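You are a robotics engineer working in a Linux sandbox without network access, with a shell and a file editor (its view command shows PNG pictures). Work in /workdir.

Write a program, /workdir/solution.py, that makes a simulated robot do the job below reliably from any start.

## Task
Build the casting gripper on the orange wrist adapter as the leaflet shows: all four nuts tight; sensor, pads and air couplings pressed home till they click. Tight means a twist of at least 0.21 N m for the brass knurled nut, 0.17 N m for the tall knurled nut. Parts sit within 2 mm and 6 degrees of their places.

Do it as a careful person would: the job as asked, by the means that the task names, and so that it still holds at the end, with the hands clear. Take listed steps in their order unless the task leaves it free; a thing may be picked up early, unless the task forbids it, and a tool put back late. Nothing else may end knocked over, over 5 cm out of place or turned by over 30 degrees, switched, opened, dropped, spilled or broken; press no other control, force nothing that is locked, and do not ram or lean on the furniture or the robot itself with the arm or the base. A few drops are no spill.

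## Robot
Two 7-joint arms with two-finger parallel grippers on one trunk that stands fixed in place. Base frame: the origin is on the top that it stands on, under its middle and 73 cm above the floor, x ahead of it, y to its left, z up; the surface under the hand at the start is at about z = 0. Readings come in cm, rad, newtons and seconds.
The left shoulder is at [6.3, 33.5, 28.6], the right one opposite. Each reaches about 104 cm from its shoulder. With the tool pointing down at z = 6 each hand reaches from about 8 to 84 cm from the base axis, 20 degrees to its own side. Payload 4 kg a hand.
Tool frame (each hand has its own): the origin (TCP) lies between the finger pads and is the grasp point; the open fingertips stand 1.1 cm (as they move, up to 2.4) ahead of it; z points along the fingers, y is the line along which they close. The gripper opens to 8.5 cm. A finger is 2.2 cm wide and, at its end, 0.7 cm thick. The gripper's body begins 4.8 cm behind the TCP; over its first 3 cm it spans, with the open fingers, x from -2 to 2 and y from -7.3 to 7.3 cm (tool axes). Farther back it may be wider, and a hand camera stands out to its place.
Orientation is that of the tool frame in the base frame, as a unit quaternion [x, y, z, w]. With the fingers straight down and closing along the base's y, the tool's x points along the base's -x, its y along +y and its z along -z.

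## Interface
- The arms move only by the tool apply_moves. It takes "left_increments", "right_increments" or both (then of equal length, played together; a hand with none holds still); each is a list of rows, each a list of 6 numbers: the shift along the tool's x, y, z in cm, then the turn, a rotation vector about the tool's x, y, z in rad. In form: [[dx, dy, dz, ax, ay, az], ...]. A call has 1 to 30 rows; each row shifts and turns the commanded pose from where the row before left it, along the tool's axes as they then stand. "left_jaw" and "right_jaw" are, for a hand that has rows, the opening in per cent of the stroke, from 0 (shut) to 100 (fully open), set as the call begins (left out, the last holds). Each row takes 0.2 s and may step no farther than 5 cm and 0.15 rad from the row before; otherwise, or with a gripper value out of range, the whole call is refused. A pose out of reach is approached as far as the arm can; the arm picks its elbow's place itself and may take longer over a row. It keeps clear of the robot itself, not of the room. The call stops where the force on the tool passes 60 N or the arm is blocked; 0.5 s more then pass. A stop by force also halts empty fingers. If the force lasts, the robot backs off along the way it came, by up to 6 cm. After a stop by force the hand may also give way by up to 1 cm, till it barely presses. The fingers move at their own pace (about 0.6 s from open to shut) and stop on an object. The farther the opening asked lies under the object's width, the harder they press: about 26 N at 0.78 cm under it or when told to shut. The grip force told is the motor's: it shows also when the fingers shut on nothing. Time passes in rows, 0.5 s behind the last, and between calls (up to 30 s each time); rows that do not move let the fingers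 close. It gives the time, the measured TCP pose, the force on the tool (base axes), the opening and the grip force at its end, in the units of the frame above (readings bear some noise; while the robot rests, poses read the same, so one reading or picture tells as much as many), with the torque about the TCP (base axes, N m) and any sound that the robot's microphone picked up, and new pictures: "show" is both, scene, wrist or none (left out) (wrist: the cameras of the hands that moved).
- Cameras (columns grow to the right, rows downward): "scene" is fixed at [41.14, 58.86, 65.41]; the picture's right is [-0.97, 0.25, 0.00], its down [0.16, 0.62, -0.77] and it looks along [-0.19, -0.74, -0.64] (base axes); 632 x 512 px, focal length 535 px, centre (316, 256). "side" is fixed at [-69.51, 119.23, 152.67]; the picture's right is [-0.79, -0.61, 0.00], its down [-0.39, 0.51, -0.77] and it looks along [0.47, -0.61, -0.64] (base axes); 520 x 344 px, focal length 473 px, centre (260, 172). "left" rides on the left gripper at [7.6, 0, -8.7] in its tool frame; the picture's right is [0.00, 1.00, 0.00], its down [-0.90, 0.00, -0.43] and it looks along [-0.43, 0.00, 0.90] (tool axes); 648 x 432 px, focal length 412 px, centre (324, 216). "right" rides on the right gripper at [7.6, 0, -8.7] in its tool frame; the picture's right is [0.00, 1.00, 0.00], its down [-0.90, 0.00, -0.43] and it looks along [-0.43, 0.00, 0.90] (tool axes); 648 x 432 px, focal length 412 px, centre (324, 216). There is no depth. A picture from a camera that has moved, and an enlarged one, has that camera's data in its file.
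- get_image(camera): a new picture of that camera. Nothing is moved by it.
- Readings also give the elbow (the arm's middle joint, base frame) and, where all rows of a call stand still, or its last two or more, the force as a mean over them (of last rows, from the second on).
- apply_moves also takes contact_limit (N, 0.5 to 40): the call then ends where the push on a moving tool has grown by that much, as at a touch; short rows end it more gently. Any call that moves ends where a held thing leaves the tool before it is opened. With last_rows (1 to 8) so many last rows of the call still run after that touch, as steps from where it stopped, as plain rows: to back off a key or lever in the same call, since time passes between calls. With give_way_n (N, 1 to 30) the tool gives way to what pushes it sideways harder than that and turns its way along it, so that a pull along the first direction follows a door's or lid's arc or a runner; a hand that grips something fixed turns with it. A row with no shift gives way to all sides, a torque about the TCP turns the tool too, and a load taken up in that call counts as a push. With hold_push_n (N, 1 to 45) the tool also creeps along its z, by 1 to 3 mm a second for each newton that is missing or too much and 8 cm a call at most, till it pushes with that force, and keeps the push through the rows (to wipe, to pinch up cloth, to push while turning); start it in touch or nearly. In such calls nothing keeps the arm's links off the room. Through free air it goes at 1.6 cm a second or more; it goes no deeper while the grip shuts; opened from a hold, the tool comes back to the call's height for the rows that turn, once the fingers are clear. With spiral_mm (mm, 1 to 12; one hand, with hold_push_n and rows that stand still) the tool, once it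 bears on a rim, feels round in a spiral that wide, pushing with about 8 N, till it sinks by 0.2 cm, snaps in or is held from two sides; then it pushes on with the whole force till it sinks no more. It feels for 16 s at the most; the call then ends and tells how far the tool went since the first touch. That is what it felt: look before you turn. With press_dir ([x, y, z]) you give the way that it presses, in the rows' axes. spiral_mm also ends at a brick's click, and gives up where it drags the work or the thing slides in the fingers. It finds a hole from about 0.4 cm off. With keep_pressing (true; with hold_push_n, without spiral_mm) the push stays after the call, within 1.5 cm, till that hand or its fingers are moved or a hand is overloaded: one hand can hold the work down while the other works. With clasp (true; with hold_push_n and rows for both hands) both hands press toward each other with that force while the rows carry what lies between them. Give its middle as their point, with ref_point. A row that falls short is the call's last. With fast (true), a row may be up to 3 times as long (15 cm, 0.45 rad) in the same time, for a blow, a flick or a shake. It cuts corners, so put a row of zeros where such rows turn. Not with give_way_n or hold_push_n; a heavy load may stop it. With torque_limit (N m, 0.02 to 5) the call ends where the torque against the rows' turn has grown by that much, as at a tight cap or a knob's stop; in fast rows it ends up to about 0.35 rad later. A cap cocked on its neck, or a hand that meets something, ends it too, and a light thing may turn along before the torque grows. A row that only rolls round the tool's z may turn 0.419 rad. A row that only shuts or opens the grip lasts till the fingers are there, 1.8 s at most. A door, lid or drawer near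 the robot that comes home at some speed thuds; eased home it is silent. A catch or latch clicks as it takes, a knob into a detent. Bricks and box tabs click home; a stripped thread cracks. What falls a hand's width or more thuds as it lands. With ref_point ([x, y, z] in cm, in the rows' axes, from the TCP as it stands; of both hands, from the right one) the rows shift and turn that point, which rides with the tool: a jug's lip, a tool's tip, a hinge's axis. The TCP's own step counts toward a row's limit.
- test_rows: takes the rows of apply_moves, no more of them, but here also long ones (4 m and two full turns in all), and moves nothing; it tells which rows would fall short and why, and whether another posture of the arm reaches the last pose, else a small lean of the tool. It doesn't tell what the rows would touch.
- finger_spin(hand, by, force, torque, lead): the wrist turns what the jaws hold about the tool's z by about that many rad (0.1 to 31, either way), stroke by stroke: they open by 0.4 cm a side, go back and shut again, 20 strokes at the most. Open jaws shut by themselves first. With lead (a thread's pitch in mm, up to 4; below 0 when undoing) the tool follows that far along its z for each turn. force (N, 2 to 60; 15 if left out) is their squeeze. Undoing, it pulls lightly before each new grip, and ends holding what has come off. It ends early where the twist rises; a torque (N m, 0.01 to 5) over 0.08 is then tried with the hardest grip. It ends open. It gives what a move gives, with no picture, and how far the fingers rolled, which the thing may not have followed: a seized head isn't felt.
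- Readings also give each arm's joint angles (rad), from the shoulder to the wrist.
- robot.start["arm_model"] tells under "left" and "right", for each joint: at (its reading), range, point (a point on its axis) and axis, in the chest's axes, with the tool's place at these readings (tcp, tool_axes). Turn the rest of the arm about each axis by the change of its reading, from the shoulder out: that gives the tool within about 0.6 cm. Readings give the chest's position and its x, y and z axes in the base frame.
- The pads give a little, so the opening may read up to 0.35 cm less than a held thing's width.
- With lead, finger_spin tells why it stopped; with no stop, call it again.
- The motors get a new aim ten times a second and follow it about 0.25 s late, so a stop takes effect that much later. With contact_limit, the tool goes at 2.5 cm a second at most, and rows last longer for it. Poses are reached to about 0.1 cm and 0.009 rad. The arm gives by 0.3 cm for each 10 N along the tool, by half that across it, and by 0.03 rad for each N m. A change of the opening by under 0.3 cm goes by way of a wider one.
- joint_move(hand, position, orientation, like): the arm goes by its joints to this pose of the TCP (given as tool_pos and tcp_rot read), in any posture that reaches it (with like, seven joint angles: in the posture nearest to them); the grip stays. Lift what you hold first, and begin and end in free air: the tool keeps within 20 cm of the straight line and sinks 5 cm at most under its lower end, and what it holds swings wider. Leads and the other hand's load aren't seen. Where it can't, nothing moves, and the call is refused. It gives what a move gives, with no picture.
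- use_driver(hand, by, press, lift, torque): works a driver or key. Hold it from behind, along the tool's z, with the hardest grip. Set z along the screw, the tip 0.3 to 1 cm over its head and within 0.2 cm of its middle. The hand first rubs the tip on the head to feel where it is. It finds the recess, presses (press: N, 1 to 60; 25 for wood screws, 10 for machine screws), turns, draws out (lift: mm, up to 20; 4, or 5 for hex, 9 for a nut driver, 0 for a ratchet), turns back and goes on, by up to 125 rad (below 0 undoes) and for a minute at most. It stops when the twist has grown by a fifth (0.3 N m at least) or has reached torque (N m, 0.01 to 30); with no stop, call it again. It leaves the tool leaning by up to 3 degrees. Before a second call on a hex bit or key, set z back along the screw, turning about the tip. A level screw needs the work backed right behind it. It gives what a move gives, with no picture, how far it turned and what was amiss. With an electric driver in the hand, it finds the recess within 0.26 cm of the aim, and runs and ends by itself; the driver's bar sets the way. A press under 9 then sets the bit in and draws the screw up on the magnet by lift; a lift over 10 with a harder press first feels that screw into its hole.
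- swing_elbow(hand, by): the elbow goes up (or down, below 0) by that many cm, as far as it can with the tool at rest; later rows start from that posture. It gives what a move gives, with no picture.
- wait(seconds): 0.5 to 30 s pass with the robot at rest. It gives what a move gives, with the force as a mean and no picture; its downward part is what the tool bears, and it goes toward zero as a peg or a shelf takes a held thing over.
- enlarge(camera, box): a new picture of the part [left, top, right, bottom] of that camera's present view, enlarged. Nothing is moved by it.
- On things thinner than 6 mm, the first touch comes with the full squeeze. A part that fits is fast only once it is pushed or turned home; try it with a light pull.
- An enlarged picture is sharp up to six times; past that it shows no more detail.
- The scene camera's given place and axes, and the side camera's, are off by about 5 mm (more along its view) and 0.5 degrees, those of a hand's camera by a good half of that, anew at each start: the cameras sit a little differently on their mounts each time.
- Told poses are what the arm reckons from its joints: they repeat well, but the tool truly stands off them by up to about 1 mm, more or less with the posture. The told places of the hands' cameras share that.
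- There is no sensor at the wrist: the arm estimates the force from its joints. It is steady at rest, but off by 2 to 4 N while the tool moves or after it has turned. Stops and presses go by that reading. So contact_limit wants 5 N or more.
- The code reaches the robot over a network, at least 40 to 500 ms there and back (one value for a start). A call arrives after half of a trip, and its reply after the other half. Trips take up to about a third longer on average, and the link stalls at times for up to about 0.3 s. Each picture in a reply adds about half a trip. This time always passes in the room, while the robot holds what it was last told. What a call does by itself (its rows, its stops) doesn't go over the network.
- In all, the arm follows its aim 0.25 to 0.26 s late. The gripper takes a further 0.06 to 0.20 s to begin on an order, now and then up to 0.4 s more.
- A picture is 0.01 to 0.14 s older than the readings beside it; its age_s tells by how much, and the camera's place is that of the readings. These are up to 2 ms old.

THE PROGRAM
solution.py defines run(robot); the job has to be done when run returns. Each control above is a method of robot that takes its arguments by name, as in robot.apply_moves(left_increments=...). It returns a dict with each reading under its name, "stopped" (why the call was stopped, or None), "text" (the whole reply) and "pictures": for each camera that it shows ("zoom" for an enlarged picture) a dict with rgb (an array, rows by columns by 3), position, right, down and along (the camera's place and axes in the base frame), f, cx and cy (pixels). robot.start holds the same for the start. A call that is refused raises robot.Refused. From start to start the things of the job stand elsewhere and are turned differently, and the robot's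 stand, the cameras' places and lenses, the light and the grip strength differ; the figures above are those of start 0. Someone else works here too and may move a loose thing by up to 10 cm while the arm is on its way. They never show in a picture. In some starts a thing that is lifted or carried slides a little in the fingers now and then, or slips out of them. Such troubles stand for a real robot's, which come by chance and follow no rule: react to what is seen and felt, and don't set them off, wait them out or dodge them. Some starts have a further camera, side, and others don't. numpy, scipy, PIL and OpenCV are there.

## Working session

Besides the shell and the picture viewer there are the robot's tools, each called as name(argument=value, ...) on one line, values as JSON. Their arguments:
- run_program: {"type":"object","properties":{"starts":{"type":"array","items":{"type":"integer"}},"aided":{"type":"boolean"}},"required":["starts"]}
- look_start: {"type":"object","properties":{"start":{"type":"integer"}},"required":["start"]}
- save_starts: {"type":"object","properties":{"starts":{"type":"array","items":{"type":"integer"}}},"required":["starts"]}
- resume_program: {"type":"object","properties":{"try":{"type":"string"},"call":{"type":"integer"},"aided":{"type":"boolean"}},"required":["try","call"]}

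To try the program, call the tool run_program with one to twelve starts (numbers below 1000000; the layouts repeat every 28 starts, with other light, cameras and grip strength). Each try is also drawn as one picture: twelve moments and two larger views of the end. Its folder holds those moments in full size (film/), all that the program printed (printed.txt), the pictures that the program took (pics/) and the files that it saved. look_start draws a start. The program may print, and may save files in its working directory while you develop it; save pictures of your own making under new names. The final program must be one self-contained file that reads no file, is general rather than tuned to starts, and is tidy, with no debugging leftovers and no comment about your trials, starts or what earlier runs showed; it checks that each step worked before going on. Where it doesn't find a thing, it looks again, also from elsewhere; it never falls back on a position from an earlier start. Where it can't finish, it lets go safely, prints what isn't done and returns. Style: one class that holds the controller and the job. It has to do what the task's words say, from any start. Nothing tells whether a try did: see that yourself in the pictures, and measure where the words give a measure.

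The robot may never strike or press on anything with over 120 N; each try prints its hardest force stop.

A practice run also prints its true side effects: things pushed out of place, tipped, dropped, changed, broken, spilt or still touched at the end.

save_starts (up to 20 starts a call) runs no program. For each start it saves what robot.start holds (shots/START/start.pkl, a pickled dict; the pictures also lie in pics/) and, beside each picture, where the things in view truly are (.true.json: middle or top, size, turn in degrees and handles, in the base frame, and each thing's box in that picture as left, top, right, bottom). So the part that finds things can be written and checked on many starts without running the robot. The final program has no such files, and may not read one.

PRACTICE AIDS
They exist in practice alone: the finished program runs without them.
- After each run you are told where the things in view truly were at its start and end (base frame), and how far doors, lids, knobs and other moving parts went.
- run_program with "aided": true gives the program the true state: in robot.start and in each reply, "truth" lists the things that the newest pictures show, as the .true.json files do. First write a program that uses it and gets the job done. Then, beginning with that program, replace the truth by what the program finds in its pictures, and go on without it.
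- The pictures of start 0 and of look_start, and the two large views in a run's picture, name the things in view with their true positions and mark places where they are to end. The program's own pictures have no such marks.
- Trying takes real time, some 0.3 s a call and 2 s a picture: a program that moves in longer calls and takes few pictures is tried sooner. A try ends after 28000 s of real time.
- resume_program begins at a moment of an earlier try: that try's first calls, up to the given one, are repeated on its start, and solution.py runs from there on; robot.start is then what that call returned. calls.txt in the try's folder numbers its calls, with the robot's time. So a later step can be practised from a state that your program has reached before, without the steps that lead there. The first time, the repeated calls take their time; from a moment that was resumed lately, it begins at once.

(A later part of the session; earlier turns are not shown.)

```bash
cd /workdir/dev; cat p6_motion.py p7_survey.py
```

```text
class CastingGripperJob:
    """The controller of both arms, and the job that they do. A step that goes wrong raises a RuntimeError."""

    def __init__(self, robot):
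        self.robot, self.readings = robot, dict(robot.start)
        self.arms = {hand: read_arm(robot.start, hand) for hand in HANDS}
        self.lenses = {hand: [robot.start["pictures"][hand][key] for key in ("f", "cx", "cy")] for hand in HANDS}
        self.errors = {hand: Record(mount=np.eye(4), offset=np.zeros(3), biases=[np.zeros(3)]) for hand in HANDS}
        self.aims = {hand: self.told(hand) for hand in HANDS}
        self.openings = dict.fromkeys(HANDS, WIDE_OPEN)
        self.held = dict.fromkeys(HANDS)
        self.random = np.random.default_rng(0)
        self.sounds = ""
        self.adapter, self.steps, self.last_seen = None, leaflet_steps(), {}
        self.room, self.furniture, self.loose, self.fitted = [thing(TABLE, pose())], [], [], []

    # ------------------------------------------------------------ readings and controls

    def call(self, control, **arguments):
        reply = getattr(self.robot, control)(**arguments)
        self.readings.update(reply)
        self.sounds += str(reply.get("heard", ""))
        return reply

    def told(self, hand):
        return pose(self.readings[f"{hand}_tool_pos"], Rotation.from_quat(self.readings[f"{hand}_tcp_rot"]).as_matrix())

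    def correction(self, hand):
        return self.errors[hand].offset + np.median(self.errors[hand].biases, axis=0)

    def tool(self, hand):
        return shifted(self.told(hand), self.correction(hand))

    def aim(self, hand):
        return shifted(self.aims[hand], self.correction(hand))

    def joints(self, hand):
        return np.array(self.readings[f"{hand}_joint angles"])

    def width(self, hand):
        return self.readings[f"{hand}_grip_width"]

    def play(self, hand, path, opening=None, **options):
        """Leads the tool along a path of poses; tells why it was stopped, if it was."""
        path = [shifted(step, -self.correction(hand)) for step in path]
        if opening is not None:
            self.openings[hand] = opening
            options[f"{hand}_jaw"] = float(np.clip(opening / WIDE_OPEN * 100, 0, 100))
        for first in range(0, len(path), 30):
            start, part = self.aims[hand], path[first:first + 30]
            stopped = self.call("apply_moves", **{f"{hand}_increments": rows_along(start, part)}, **options)["stopped"]
            self.aims[hand] = self.told(hand) if stopped else part[-1]
            if stopped and "on the row's line" in stopped:
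                self.aims[hand] = min(through([start] + part, step=0.02, swing=0.01),
                                      key=lambda passed: np.dot(apart(passed, self.told(hand)), (1, 2)))
            self.check_hold(hand, stopped)
            if stopped:
                return stopped
        return None

    def check_hold(self, hand, stopped):
        part = self.held[hand]
        if part and (self.width(hand) < part.grip.width / 2 or "left the tool" in str(stopped)):
            part.frame, self.held[hand] = self.tool(hand) @ part.in_hand, None
            self.lose(part)
            raise RuntimeError(f"the {part.kind} slipped out of the {hand} hand")

    def move(self, hand, goal, opening=None, step=4.8, **options):
        return self.play(hand, line(self.aim(hand), goal, step), opening, **options)

    def look(self, hand, target=None, span=None):
        """A view from a hand's camera; with a target, enlarged to show span cm around it."""
        picture = None
        if target is not None:
            x, y, depth = local(self.tool(hand) @ CAMERA, target)
            scale, centre = self.lenses[hand][0] / max(depth, 1), np.array(self.lenses[hand][1:])
            half = centre * max(span * scale / centre[1], 1 / 3)
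            if half[1] < 0.85 * centre[1]:
                middle = np.clip(centre + np.array([x, y]) * scale, half, 2 * centre - half)
                picture = self.call("enlarge", camera=hand, box=[int(v) for v in (*middle - half, *middle + half)])["pictures"]["zoom"]
        view = make_view(picture or self.call("get_image", camera=hand)["pictures"][hand], hand, self.errors[hand])
        self.errors[hand].biases.append((view.told @ inverse(CAMERA))[:3, 3] - self.told(hand)[:3, 3])
        view.tool = shifted(view.told @ inverse(CAMERA), self.errors[hand].offset)
        view.screens = [thing(finger_screen(round(max(self.width(hand), 0), 1)), view.tool)]
        view.robot = np.vstack([MAST, *map(column_balls, self.arms.values()), self.arm_balls(OTHER[hand], self.joints(OTHER[hand]))[0]])
        return view

    # ------------------------------------------------------------ moving through free space

    def scenery(self, without=None):
        """The known things on the table."""
        return [t for t in self.furniture + self.fitted + self.loose if t is not without]

    def things(self, without=None):
        return self.room + self.scenery(without)

    def arm_balls(self, hand, joints):
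        """Balls that fill an arm, its hand and what it holds, for rows of joint angles."""
        joints, part = np.atleast_2d(joints), self.held[hand]
        tools = forward(self.arms[hand], joints)[0]
        load = [placed(tools @ part.in_hand, part_balls(part.shape))] if part else []
        return np.hstack([hands_at(tools, self.width(hand)), link_balls(self.arms[hand], joints), *load])

    def clearance(self, hand, tools, joints, openings, things):
        """For each pose, how far the hand and its arm stay from the things and from the robot's standing parts."""
        palm, links = hands_at(tools, openings), link_balls(self.arms[hand], joints)
        standing = np.vstack([MAST, column_balls(self.arms[OTHER[hand]])])
        return np.min([gap_to_things(palm, things), gap_to_things(links, things) - 0.5,
                       gap_to_balls(np.hstack([palm, links]), standing) - SELF_GAP,
                       gap_to_balls(palm, column_balls(self.arms[hand])) - SELF_GAP], axis=0)

    def room_at(self, hand, tools, openings, things):
        """The clearance at each pose (-FAR where the arm can't take it), and the joint angles there."""
        tools = np.array(tools)
        joints, room = postures(self.arms[hand], tools)
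        gaps, good = np.full(len(tools), -FAR), room > 0.08
        if good.any():
            gaps[good] = self.clearance(hand, tools[good], joints[good], np.broadcast_to(openings, len(tools))[good], things)
        return gaps, joints

    def surroundings(self):
        """What a travelling hand keeps clear of: the things, and the layer over the table in which loose parts may lie."""
        return [thing(CLUTTER, pose()), *self.things()]

    def effort(self, hand, joints):
        """About how many seconds the arm needs to get to these joint angles."""
        return np.abs((joints - self.joints(hand)) * [2, 2, 1, 1.5, 1, 1, 1]).max(axis=-1) / 0.7

    def ways(self, hand, goal):
        """Paths to a goal, from the straight and low ones to detours."""
        arm, here = self.arms[hand], self.aim(hand)
        lowest = min(here[2, 3], goal[2, 3])
        for level in [lowest] + [z for z in (13, 17, 22, 28, 35) if z > lowest + 2]:
            rise, arrival = line(here, raised(here, level)), raised(goal, level)
            (last,), room = postures(arm, [arrival])
            if room[0] > 0:
                across = sweep(arm, follow(arm, self.joints(hand), rise)[0][-1], last)[:-1]
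                yield through([here] + rise * int(level > here[2, 3]) + across + [arrival] + [goal] * int(level > goal[2, 3]))
        first, last = self.joints(hand), postures(arm, [goal])[0][0]
        for _ in range(25):
            via = (first + last) / 2 + self.random.normal([0, -0.2, 0, 0, 0, 0, 0], [0.3, 0.2, 0, 0.3, 0.2, 0.3, 0.3])
            yield through([here] + sweep(arm, first, via) + sweep(arm, via, last)[:-1] + [goal])

    def route(self, hand, goal, opening):
        """A path to the goal that keeps clear of everything, or None."""
        arm, part, things, best = self.arms[hand], self.held[hand], self.surroundings(), (-np.inf, None)
        other = self.arm_balls(OTHER[hand], self.joints(OTHER[hand]))[0]
        standing = np.vstack([MAST, *map(column_balls, self.arms.values())])
        for path in self.ways(hand, goal):
            joints, miss = follow(arm, self.joints(hand), path)
            if miss > 2e-3 or joint_room(arm, joints[1:]).min() < min(0.03, joint_room(arm, joints[0])):
                continue
            joints = np.insert(joints, range(1, len(joints)), (joints[1:] + joints[:-1]) / 2, axis=0)
            tools = forward(arm, joints)[0]
            gaps = np.minimum(self.clearance(hand, tools, joints, opening, things),
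                              gap_to_balls(self.arm_balls(hand, joints), other) - SELF_GAP)
            if part:
                load = placed(tools @ part.in_hand, part_balls(part.shape))
                gaps = np.min([gaps, gap_to_things(load, things), gap_to_balls(load, standing) - SELF_GAP], axis=0)
            ramps = [gaps[end] - 0.15 + 0.1 * np.linalg.norm(tools[:, :3, 3] - tools[end, :3, 3], axis=1) for end in (0, -1)]
            slack = np.min(gaps - np.minimum(2.0, np.minimum(*ramps)))
            if slack >= 0:
                return path
            if gaps.min() > min(0.8, gaps[0] - 0.15, gaps[-1] - 0.15) and slack > best[0]:
                best = slack, path
        return best[1]

    def make_way(self, hand, swept):
        """Takes an arm to a place of rest, well away from the swept balls."""
        arm = self.arms[hand]
        side = np.sign(arm.shoulder[1])
        rests = [pose(arm.shoulder + reach * heading(side * a) + up * EZ, axes_from(-EZ, heading(side * a + roll)))
                 for a in np.arange(-0.3, 1.8, 0.3) for reach, up in ((30, 3), (20, 10), (13, 20)) for roll in (-1.2, 0, 1.2)]
        gaps, joints = self.room_at(hand, rests, WIDE_OPEN, self.surroundings())
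        worth = np.minimum(gap_to_balls(self.arm_balls(hand, joints), swept), 25) - self.effort(hand, joints)
        for index in sorted(np.flatnonzero(gaps > 3), key=lambda i: -worth[i])[:8]:
            path = self.route(hand, rests[index], self.openings[hand])
            if path:
                self.play(hand, path)
                return

    def set_posture(self, hand):
        """Lifts the hand into free air and brings the arm into the elbow-up posture there."""
        here = raised(self.tool(hand), 36)
        self.move(hand, here)
        bearing = np.arctan2(*(here[:3, 3] - self.arms[hand].shoulder)[1::-1])
        rests = [pose(np.minimum(here[:3, 3], [38, np.inf, 40]), axes_from(-EZ, heading(bearing + roll))) for roll in (-1.5, 0, 1.5)]
        joints, room = postures(self.arms[hand], rests)
        best = np.argmin(np.abs(joints - self.joints(hand)).max(axis=1) + 10 * (room < 0))
        self.call("joint_move", hand=hand, position=rests[best][:3, 3].tolist(), like=joints[best].tolist(),
                  orientation=Rotation.from_matrix(rests[best][:3, :3]).as_quat().tolist())
        self.aims[hand] = rests[best]

    def travel(self, hand, goal, opening=None):
        """Takes the hand to a goal through free air; the other arm makes way if need be."""
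        other, width = OTHER[hand], self.openings[hand] if opening is None else opening
        width = self.width(hand) if self.held[hand] else width
        swept = self.arm_balls(hand, np.linspace(self.joints(hand), postures(self.arms[hand], [goal])[0][0], 8)).reshape(-1, 4)
        if gap_to_balls(self.arm_balls(other, self.joints(other)), swept)[0] < 7:
            self.make_way(other, swept)
        for attempt in range(3):
            path = self.route(hand, goal, width)
            if not path:
                if attempt:
                    break
                self.set_posture(hand)
                continue
            stopped = self.play(hand, path, opening)
            if stopped:
                raise RuntimeError(f"the {hand} hand was stopped on its way: {stopped}")
            distance, twist = apart(self.tool(hand), goal)
            if distance < 0.4 and twist < 0.03:
                return
            self.aims[hand] = self.told(hand)
        raise RuntimeError(f"the {hand} hand finds no way to {goal[:3, 3].round()}")

    def go_and_look(self, hands, viewpoints, target=None, span=None):
        """A view from the handiest usable viewpoint, or None; viewpoints are pairs of a pose and a cost in seconds."""
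        options = []
        for hand in hands:
            gaps, joints = self.room_at(hand, [tool for tool, _ in viewpoints], WIDE_OPEN, self.surroundings())
            options += [(viewpoints[i][1] + self.effort(hand, joints[i]), hand, i) for i in np.flatnonzero(gaps > 2)]
        for _, hand, index in sorted(options)[:3]:
            try:
                self.travel(hand, viewpoints[index][0], WIDE_OPEN)
            except RuntimeError:
                continue
            return self.look(hand, target, span)
        return None

    # ------------------------------------------------------------ learning where things are

    def locate_adapter(self):
        between = np.mean([self.tool(hand)[1, 3] for hand in HANDS])
        seen = orange_place([make_view(picture) for picture in self.robot.start["pictures"].values()])
        for place in [seen] * (seen is not None) + [np.array([33, between + y, 0]) for y in (0, 20, -20, 40)]:
            place = np.array([np.clip(place[0], 28, 36), place[1], 0])
            view = self.go_and_look(HANDS, [(viewpoint(place, a, 1.5, 46), 0) for a in np.arange(8) * np.pi / 4])
            frame = view and find_adapter(view)
            if frame is not None:
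                self.adapter = thing(ADAPTER, pose(frame[:3, 3] * [1, 1, 0], axes_from(EZ, frame[:3, 0])))
                self.fitted.append(self.adapter)
                corner = pose(self.adapter.frame[:3, 3])
                self.room += [thing(WALLS, corner), thing(NEIGHBOUR, corner)]
                self.furniture = [thing(LEAFLET_ZONE, corner @ pose((11, 0, 0), LEAFLET_LEAN))]
                return view
        raise RuntimeError("the adapter is nowhere to be seen")

    def adapter_views(self, hand):
        """Close views of the adapter, with the camera on three sides of the hand."""
        target = carry(self.adapter.frame, (-1, 0, BAR))
        inward = np.arctan2(*(self.arms[hand].shoulder - target)[1::-1])
        sides = sorted((-1.5, 0, 1.5), key=lambda side: side * np.sign(-self.joints(hand)[6]))
        views = [self.go_and_look([hand], [(viewpoint(target, inward + side + a, elevation, distance),
                                            10 * abs(a) + 6 * abs(elevation - 1.2) + distance / 2)
                                           for a in (0, -0.4, 0.4) for elevation in (1.0, 1.2, 1.5, 1.9, 2.2)
                                           for distance in (20, 25, 32, 42)]) for side in sides]
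        return list(filter(None, views))

    def overhead_view(self, hands, x, y, distance):
        """A view straight down on a place given in the adapter's frame."""
        target = carry(self.adapter.frame, (x, y, 0))
        return self.go_and_look(hands, [(viewpoint(target, a + b, elevation, distance), 12 * abs(b) + 12 * abs(elevation - 1.5))
                                        for a in (-np.pi / 2, np.pi / 2) for b in (0, -0.4, 0.4) for elevation in (1.2, 1.5, 1.8)])

    def overhead_views(self, hand, x):
        """Views down on the hand's share of the table."""
        stations = [y for y in STATIONS if (self.adapter.frame[1, 3] * 1.3 + y > 0) == (hand == "left")]
        return list(filter(None, (self.overhead_view([hand], x, y, 45) for y in stations[::1 if hand == "left" else -1])))

    def survey(self):
        """Finds the adapter, learns the cameras' errors from it, and finds the boards, the leaflet and the parts."""
        for hand in HANDS:
            self.set_posture(hand)
        views = [self.locate_adapter()]
        for hand in (views[0].hand, OTHER[views[0].hand]):
            views += self.adapter_views(hand) + self.overhead_views(hand, -7)
        self.adapter.frame = calibrate(ADAPTER, self.adapter.frame, views, self.errors,
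                                       (0.8, 0.7, 0.6, 0.5, 0.4, 0.3, 0.3, 0.2, 0.2, 0.15, 0.1, 0.1, 0.07, 0.07))
        self.furniture = find_furniture(views, self.adapter)
        self.take_stock(views)

    def missing(self):
        """The kinds of which fewer parts are known than the steps need."""
        known = [t.kind for t in self.fitted + self.loose + list(filter(None, self.held.values()))]
        needed = [step.kind for step in self.steps]
        return [kind for kind in KINDS if known.count(kind) < needed.count(kind)]

    def close_view(self, place, size, earlier):
        """A view of a place, past the things around it and from another side than the earlier views."""
        probes = place + np.array([[0, 0, -0.8], *(0.3 * size * heading(a) - 0.5 * EZ for a in np.arange(6) * np.pi / 3)])
        options = list(itertools.product(np.arange(12) * np.pi / 6, (0.8, 1.05, 1.3, 1.55), (0, 6, 14)))
        tools = np.array([viewpoint(place, azimuth, elevation, 13 + 1.5 * size + far) for azimuth, elevation, far in options])
        eyes = (tools @ CAMERA)[:, :3, 3]
        costs = np.array([6 * abs(elevation - 1.05) + far / 2 for _, elevation, far in options])
        for item in self.scenery():
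            blocked = hidden(item.shape, local(item.frame, np.tile(probes, (len(eyes), 1))), local(item.frame, eyes.repeat(len(probes), 0)))
            costs += 30 * blocked.reshape(len(eyes), -1).mean(axis=1)
        for view in earlier:
            costs += 30 * np.maximum(0.7 - angle(eyes - place, view.camera[:3, 3] - place), 0)
        return self.go_and_look(HANDS, list(zip(tools, costs)), place, size)

    def examine(self, spot, kinds, far, least_views=1):
        """Looks closely at a spot, from further sides while in doubt, and notes the part that lies there."""
        size, things = 15 if kinds == ["body"] else 6, self.scenery()
        close, parts = [], []
        while len(close) < 3:
            view = self.close_view(spot, size, close)
            if not view:
                break
            close = close + [view]
            parts = ranked([*guesses(view, spot, kinds, things, 2.5 + size / 10), *parts], close, showing(far, spot, things, 3), things)
            score = parts[0].score if parts else 0
            spot = middle_of(parts[0]) if score > SURE else spot
            plain = score > 2 * SURE and is_level(parts[0])
            if len(close) >= least_views and (plain or score < 1 or (score > SURE and len(close) > 1)):
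                break
        if parts and parts[0].score > SURE and not any(alike(parts[0], known) for known in self.loose):
            self.loose.append(parts[0])

    def take_stock(self, views, least_views=1):
        """Examines what the views show beside the known things, till no part is missing."""
        for view in views:
            view.doubt = 0.35
        if "body" in self.missing():
            spot = blue_spot(views, self.scenery(), self.adapter)
            if spot is not None:
                self.examine(spot, ["body"], views, least_views)
        kinds = sorted({step.kind for step in self.steps if not step.part} - {"body"})
        visited = []
        for least in (0.3, 0.22, 0.14):
            spots = busy_spots(views, self.scenery(), self.adapter) if set(kinds) & set(self.missing()) else []
            spots = [spot for strength, spot in spots if strength > least][:20]
            while spots and set(kinds) & set(self.missing()):
                spot = spots.pop(np.argmin(cdist(spots, visited[-1:] or spots[:1])))
                explained = gap_to_things(np.array([[[*spot, 0]]]), self.loose + self.room[1:] + self.furniture[-1:])[0] < 0.8
                if not explained and all(np.linalg.norm(spot - seen) > 1.5 for seen in visited):
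                    visited.append(spot)
                    self.examine(spot, kinds, views, least_views)

    def search(self, kind):
        """Looks for a missing part where it was last seen, then all over the table."""
        if kind in self.last_seen:
            place, sides = self.last_seen.pop(kind) * [1, 1, 0], []
            for _ in range(2):
                sides += filter(None, [self.close_view(place, 18, sides)])
            self.take_stock(sides)
        for x in (-14, 2):
            if kind in self.missing():
                self.take_stock([view for hand in HANDS for view in self.overhead_views(hand, x)], least_views=2)

    def confirm(self, part, view):
        """Brings a loose part's pose up to date from a new view; a part that has left its place is noted as missing."""
        things = self.scenery(without=part)
        seen = judged(part, [view], [], things)
        if seen.score < SURE / 2 or np.linalg.norm(middle_of(seen) - middle_of(part)) > 0.8:
            self.lose(part)
            raise RuntimeError(f"the {part.kind} is no longer where it was")
        for earlier in part.views:
            earlier.doubt = 0.2
        vars(part).update(vars(ranked(variants(part, things), part.views[-2:] + [view], [], things)[0]))

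    def lose(self, part):
        self.loose = [t for t in self.loose if t is not part]
        self.last_seen[part.kind] = middle_of(part)
```

```bash
cd /workdir/dev; cat p8_plan.py; cat w1.py
```

```text
    # ------------------------------------------------------------ planning how to take a part

    def seat(self, step):
        """The pose in which a step's part is to end."""
        if step.host is None:
            return self.adapter.frame @ step.seat
        host = self.steps[step.host]
        return (host.part.frame if host.part else self.seat(host)) @ step.seat

    def step_for(self, part):
        """The last step that uses a part of this kind."""
        return [step for step in self.steps if step.kind == part.kind][-1]

    def things_at(self, step, part):
        """What will stand around a part when its step comes."""
        before = [s for s in self.steps[:step.number] if not s.part]
        gone = {s.kind for s in before} - {step.kind}
        return (self.room + self.furniture + self.fitted + [t for t in self.loose if t is not part and t.kind not in gone]
                + [thing(SHAPES[s.kind], self.seat(s), s.kind) for s in before])

    def takes(self, hand, part, grips, things):
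        """The ways in which a hand can take a part with one of the grips, the cheapest first."""
        if not grips:
            return
        tools = part.frame @ np.array([grip.tool for grip in grips])
        widths, openings, costs = np.array([(grip.width, grip.opening, grip.cost) for grip in grips]).T
        gaps, joints = self.room_at(hand, tools, widths, things)
        costs += strain(joints) / 3 + self.effort(hand, joints) / 2
        for share in (0, 0.15, 0.4, 1):
            live = np.flatnonzero(gaps > TOUCHING)
            if len(live):
                stops = [tool + share * (standoff(tool) - tool) for tool in tools[live]]
                gaps[live] = np.minimum(gaps[live], self.room_at(hand, stops, openings[live], things + [part])[0] - share ** 2)
        costs += 20 * np.maximum(0.6 - gaps, 0)
        for index in sorted(np.flatnonzero(gaps > TOUCHING), key=lambda i: costs[i])[:30]:
            if way_out(part, grips[index], things):
                yield Record(hand=hand, part=part, grip=grips[index], cost=costs[index], gap=gaps[index], place=None)

    def seat_choices(self, hand, step, tools_on_part, things):
        """For each pose of the tool on a part, the cost of fitting it so (inf where it can't be), and its pose in the seat."""
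        kind, frames = KINDS[step.kind], self.seat(step) @ symmetries(step.kind)
        tools = (frames @ np.array(tools_on_part)[:, None]).reshape(-1, 4, 4)
        hovers = pose((kind.rim + HOVER) * EZ) @ tools
        (gaps, joints), (above, _) = (self.room_at(hand, t, kind.width + 0.8, things) for t in (tools, hovers))
        costs = strain(joints) + 8 * np.maximum(1.2 - gaps, 0) + self.effort(hand, joints) / 2
        rims, eyes = np.tile(frames[0, :3, 3] + (kind.rim + 0.05) * EZ, (len(tools), 1)), (hovers @ CAMERA)[:, :3, 3]
        costs += 8 * np.any([hidden(t.shape, local(t.frame, rims), local(t.frame, eyes)) for t in things], axis=0)
        costs = np.where((gaps > 0.02) & (above > 1), costs, np.inf).reshape(len(tools_on_part), -1)
        return costs.min(axis=1), frames[costs.argmin(axis=1)]

    def seating_grips(self, step, part):
        """For each hand, the grips with which it can bring a part into its seat, with the cost of that added."""
        grips, found = fitting_grips(step.kind), {}
        plains = {id(grip.plain): grip.plain for grip in grips}
        for hand in HANDS:
            costs = dict(zip(plains, self.seat_choices(hand, step, list(plains.values()), self.things_at(step, part))[0]))
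            found[hand] = [Record(**{**vars(grip), "cost": grip.cost + costs[id(grip.plain)]})
                           for grip in grips if costs[id(grip.plain)] < np.inf]
        return found

    def fitting_plan(self, part, step, grips=None):
        """The best way to take a part so that it can go straight into its seat, or None."""
        if part.kind == "ring" and part.frame[2, 2] < 0:
            part.frame = part.frame @ pose(2 * part.shape.middle, turn(np.pi * EX))
        if tilt_of(part) > 0.55:
            return None
        grips = grips or self.seating_grips(step, part)
        plans = [next(self.takes(hand, part, grips[hand], self.things_at(step, part)), None) for hand in HANDS]
        return min(filter(None, plans), key=lambda plan: plan.cost, default=None)

    def free_places(self, hand, part, grip, things):
        """Poses on the table in which the hand can leave a part that it holds so, the handiest first."""
        spots = carry(self.adapter.frame, list(itertools.product(np.arange(-26, 16, 3), np.arange(-46, 46, 3), [0])))
        standing = [t for t in things if t.shape is not TABLE]
        probes = np.column_stack([spots + EZ, np.zeros(len(spots))])[:, None]
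        room = np.minimum(gap_to_things(probes, standing), gap_to_balls(probes, MAST) - 8)
        reach = np.linalg.norm((spots - self.arms[hand].shoulder)[:, :2], axis=1)
        costs = (np.linalg.norm(spots - middle_of(part), axis=1) + np.linalg.norm(spots - self.adapter.frame[:3, 3], axis=1)) / 15
        costs += 2 * (FAR - room) + np.maximum(np.abs(reach - 42) - 12, 0) / 2
        order = [i for i in np.argsort(costs) if room[i] > 4 and spots[i, 0] > 8]
        rest = shifted(grip.rest, -carry(grip.rest, part.shape.middle) * [1, 1, 0])
        for some in (order[k:k + 25] for k in range(0, len(order), 25)):
            frames = np.array([pose(spots[i], turn(a * EZ)) @ rest for i in some for a in np.arange(12) * np.pi / 6])
            gaps, joints = self.room_at(hand, frames @ grip.tool, grip.opening, standing)
            above = self.room_at(hand, [standoff(tool) for tool in frames @ grip.tool], grip.opening, things)[0]
            around = gap_to_things(placed(frames, part_balls(part.shape)), standing)
            worth = costs[some].repeat(12) + strain(joints) + self.effort(hand, joints) / 2
            yield from (frames[i] for i in np.argsort(worth) if gaps[i] > 1.2 and above[i] > 1.2 and around[i] > 2.5)

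    def moving_plan(self, part, things, counts=(2500, 12000), may_lie=True):
        """The best way to set a part down where it can be taken for fitting, or at least be set upright from; or None."""
        step = self.step_for(part)
        seating = self.seating_grips(step, part)

        def leads_on(place, upright):
            there, part.frame = part.frame, place
            onward = self.fitting_plan(part, step, seating) if upright else self.moving_plan(part, things, (1500,), False)
            part.frame = there
            return onward and onward.gap > TOUCHING + 0.05

        for count, upright in itertools.product(counts * any(seating.values()), (True, False)[:1 + may_lie]):
            grips = moving_grips(part, upright, count, self.random)
            plans = [plan for hand in HANDS for plan in itertools.islice(self.takes(hand, part, grips, things), 3)]
            for plan in sorted(plans, key=lambda plan: plan.cost):
                places = itertools.islice(self.free_places(plan.hand, part, plan.grip, things), 0, 60 if may_lie else 1, 7)
                plan.place = next((place for place in places if not may_lie or leads_on(place, upright)), None)
                if plan.place is not None:
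                    return plan
        return None

    def unblocking_plan(self, part):
        """A way to take one of a part's loose neighbours away from it, or None."""
        keep_off = thing(make_shape(rod(14, -1, 0.1, "others"), spacing=4), pose(middle_of(part) * [1, 1, 0]))
        neighbours = [other for other in nearby(part, self.loose, 5.9) if other is not part]
        for other in sorted(neighbours, key=lambda t: gap_to_things(np.array([[[*middle_of(part), 0]]]), [t])[0]):
            plan = self.moving_plan(other, self.things(without=other) + [keep_off], (2500,))
            if plan:
                return plan
        return None

    def plan_for(self, step):
        """What to do next toward a step: fit one of its parts, set one upright or in reach, or clear the way to one."""
        parts = [part for part in self.loose if part.kind == step.kind]
        for planner in (lambda part: self.fitting_plan(part, step), lambda part: self.moving_plan(part, self.things(without=part)),
                        self.unblocking_plan):
            plans = list(filter(None, map(planner, parts)))
            if plans:
                return min(plans, key=lambda plan: plan.cost + 20 * (plan.part.score < 1.5 * SURE))
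        raise RuntimeError(f"no hand can take the {step.kind}")

    def early_plan(self, part):
        """A way to move a part now, if the growing gripper would hem it in; else None."""
        step = self.step_for(part)
        if step.number < 2 or not nearby(part, [self.adapter], 5.9):
            return None
        later = self.fitting_plan(part, step)
        if later and later.gap > 0.25:
            return None
        plan = self.moving_plan(part, self.things(without=part))
        return plan if plan or later or self.moving_plan(part, self.things_at(step, part)) else self.unblocking_plan(part)


# ================================================================ development wrapper
RESUME = None
ONLY = None


def run(robot):
    import pickle, traceback, os, time, sys, io
    np.set_printoptions(precision=2, suppress=True, linewidth=200)
    G = globals(); here = os.getcwd(); os.makedirs('v', exist_ok=True)
    named = {id(G[k]): k for k in ('ADAPTER', 'TABLE', 'WALLS', 'NEIGHBOUR', 'CLUTTER', 'LEAFLET', 'LEAFLET_ZONE', 'BOARD')}
    named.update({id(s): 'S:' + k for k, s in SHAPES.items()})
    out = open('log.txt', 'w'); N = Record(calls=0, views=0, depth=0, truth={}, cpu=time.process_time())
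    class P(pickle.Pickler):
        def persistent_id(s, o):
            if id(o) in named: return named[id(o)]
            if o is robot: return 'robot'
            if isinstance(o, Record) and hasattr(o, 'layers') and hasattr(o, 'file'): return ('view', o.file, o.camera.tolist(), o.doubt)
    def load_view(f):
        v = Record(**U(open(f + '.pkl', 'rb')).load()); v.rgb = cv2.imread(f + '.png')[..., ::-1].copy()
        v.layers = [edge_layer(v.rgb, s) for s in (1, 2, 4)]; v.tones = v.layers[0].tones; return v
    class U(pickle.Unpickler):
        def persistent_load(s, k):
            if k == 'robot': return robot
            if isinstance(k, tuple): v = load_view(k[1]); v.camera = np.array(k[2]); v.doubt = k[3]; return v
            return SHAPES[k[2:]] if k.startswith('S:') else G[k]
    def log(*a): print('%4d %6.1f' % (N.calls, J.readings['t']), '  ' * N.depth, *a, file=out, flush=True)
    def short(x):
        if isinstance(x, np.ndarray) and x.shape == (4, 4): return '%s/%s' % (x[:3, 3], np.degrees([angle(x[:3, 2], EZ), np.arctan2(x[1, 0], x[0, 0])]).round(1))
        if isinstance(x, np.ndarray) and x.size > 9: return '[..]'
        if isinstance(x, Record):
            if hasattr(x, 'layers'): return 'v%s' % os.path.basename(x.file)
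            if hasattr(x, 'grip') and hasattr(x, 'gap'): return 'plan(%s %s c%.0f g%.2f tool %s open %.1f place %s)' % (x.hand, short(x.part), x.cost, x.gap, short(x.part.frame @ x.grip.tool), x.grip.opening, short(x.place))
            if hasattr(x, 'number'): return 'step%d:%s' % (x.number, x.kind)
            if hasattr(x, 'shape'): return '%s@%s T%.0f s%.1f' % (x.kind, middle_of(x), np.degrees(tilt_of(x)), getattr(x, 'score', 0))
            return '.'
        if isinstance(x, (list, tuple)): return '[' + ','.join(map(short, x)) + ']' if len(x) < 4 else '[%d]' % len(x)
        if isinstance(x, (float, np.floating)): return '%.2f' % x
        return getattr(x, '__name__', None) or str(x)[:150]
    NAMES = {'ring': 'centring ring', 'body': 'gripper body', 'brass nut': 'brass knurled nut', 'sensor': 'part sensor', 'finger': 'gripper finger', 'tall nut': 'tall knurled nut', 'pad': 'nylon finger pad', 'blue coupling': 'blue air coupling', 'red coupling': 'red air coupling'}
    def versus(kind, frame):
        m = carry(frame, SHAPES[kind].middle); ts = [t for t in J.readings.get('truth') or [] if t['name'] == NAMES[kind]]
        if not ts: return 'no truth'
        t = min(ts, key=lambda t: np.linalg.norm(t['centre'] - m))
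        return 'est-true %s tilt %.1f true %s yaw %.1f true %s' % (m - t['centre'], np.degrees(angle(frame[:3, 2], EZ)), t['tilt'], np.degrees(np.arctan2(frame[1, 0], frame[0, 0])), t['yaw'])
    class Dev(CastingGripperJob):
        def call(s, control, **k):
            r = CastingGripperJob.call(s, control, **k); N.calls += 1
            if r.get('heard'): log('HEARD', r['heard'])
            if control == 'finger_spin': log('spin', r['stopped'], r.get('fingers rolled'), r.get('strokes'), s.joints(k['hand']), s.tool(k['hand'])[:3, 3], 'w', s.width(k['hand']))
            return r
        def play(s, hand, path, opening=None, **k):
            try: r = 'EXC'; r = CastingGripperJob.play(s, hand, path, opening, **k); return r
            finally:
                T, A = s.tool(hand), s.aim(hand)
                log('play', hand[0], len(path), short(opening), {a: short(b) for a, b in k.items()} or '', 'at', T[:3, 3], 'err', T[:3, 3] - A[:3, 3], (1000 * turn_vector(T[:3, :3] @ A[:3, :3].T)).round().astype(int),
                    'F', np.round(s.readings[hand + '_ft_force']).astype(int), 'Tz', s.readings[hand + '_torque'][2], 'w', s.width(hand), 'q', s.joints(hand).round(1), (r or '').replace('the commanded pose', 'cp')[:110])
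        def look(s, hand, target=None, span=None):
            v = CastingGripperJob.look(s, hand, target, span); N.views += 1; v.file = '%s/v/%03d' % (here, N.views)
            cv2.imwrite(v.file + '.png', v.rgb[..., ::-1]); d = {k: x for k, x in vars(v).items() if k not in ('rgb', 'layers', 'tones')}
            d.update(truth=s.readings.get('truth'), things=[thing(t.shape, t.frame, t.kind) for t in s.furniture + s.fitted + s.loose], held=s.held[hand] and thing(s.held[hand].shape, v.tool @ s.held[hand].in_hand, s.held[hand].kind))
            P(open(v.file + '.pkl', 'wb')).dump(d); log('look', hand[0], 'v%03d' % N.views, 'cam-tcp', v.tool[:3, 3] - s.tool(hand)[:3, 3]); return v
        def confirm(s, part, view):
            before = part.frame; CastingGripperJob.confirm(s, part, view); log('moved', short(apart(before, part.frame)), short(part), versus(part.kind, part.frame))
        def measure_hold(s, hand, view):
            p = s.held[hand]; b = p.in_hand; r = CastingGripperJob.measure_hold(s, hand, view)
            log('in hand change', carry(p.in_hand, p.shape.middle) - carry(b, p.shape.middle), np.degrees(turn_vector(p.in_hand[:3, :3] @ b[:3, :3].T)), 'agree', np.round(agreement(p.shape, view.tool @ p.in_hand, [view]), 1), versus(p.kind, view.tool @ p.in_hand)); return r
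        def seen_motion(s, view, step, screens):
            m = CastingGripperJob.seen_motion(s, view, step, screens); f = s.seat(step); log('seat motion', (m @ f)[:3, 3] - f[:3, 3], (1000 * turn_vector(m[:3, :3])).round()); return m
        def seen_in_seat(s, hand, step, seat):
            r = CastingGripperJob.seen_in_seat(s, hand, step, seat); log('seen-seat', r[0][:3, 3] - r[1][:3, 3], short(apart(r[0], r[1])), 'shown %.2f' % r[2], versus(step.kind, r[0])); return r
        def lower(s, hand, by, step, force):
            return CastingGripperJob.lower(s, hand, by, step, force)
        def height(s, hand, place):
            h = CastingGripperJob.height(s, hand, place); log('off', (s.tool(hand) @ s.held[hand].in_hand)[:3, 3] - place[:3, 3]) if N.last != N.calls else 0; N.last = N.calls; return h
        def examine(s, spot, kinds, far, least_views=1):
            n = len(s.loose); CastingGripperJob.examine(s, spot, kinds, far, least_views)
            log('examined', spot, *([short(s.loose[-1]), versus(s.loose[-1].kind, s.loose[-1].frame)] if len(s.loose) > n else ['nothing']))
        def survey(s):
            if not s.adapter: CastingGripperJob.survey(s); log('adapter', short(s.adapter.frame), 'missing', s.missing())
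        def persist(s, work, *a):
            if (a and a[0].part) or (not a and s.steps[0].part): return
            if a and ONLY is not None and a[0].number > ONLY: raise KeyboardInterrupt
            CastingGripperJob.persist(s, work, *a)
    N.last = -1
    def checkpoint(name):
        J.readings.pop('pictures', None); P(open('%s/ck%04d.pkl' % (here, N.calls), 'wb')).dump(vars(J))
    def traced(name):
        f = getattr(Dev, name)
        def g(s, *a, **k):
            if name in ('advance', 'clear_adapter', 'recover'): checkpoint(name)
            log('>', name, *map(short, a)); N.depth += 1; c = time.process_time()
            try: r = f(s, *a, **k)
            except RuntimeError as e: N.depth -= 1; log('!', name, e); raise
            N.depth -= 1
            if r is not None and name not in ('advance',): log('<', name, short(r), 'cpu %.0f' % (time.process_time() - c))
            return r
        g.__name__ = name; setattr(Dev, name, g)
    for name in TRACED: traced(name)
    if robot.start['t'] > 0:
        J = Dev.__new__(Dev); vars(J).update(U(open(RESUME, 'rb')).load()); J.readings.update(robot.start); N.calls = int(RESUME[-8:-4])
    else:
        J = Dev(robot)
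    try:
        J.build()
    except (Exception, KeyboardInterrupt):
        log(traceback.format_exc()); print(traceback.format_exc()[-300:])
    print('t %.0f calls %d cpu %.0f' % (J.readings['t'], N.calls, time.process_time() - N.cpu))


TRACED = ('advance', 'clear_adapter', 'recover', 'take', 'put_down', 'put_aside', 'insert', 'enter', 'feel_for_seat', 'press_home', 'screw_home', 'roll_room',
          'search', 'take_stock', 'plan_for', 'make_way', 'set_posture', 'stand_clear')
```

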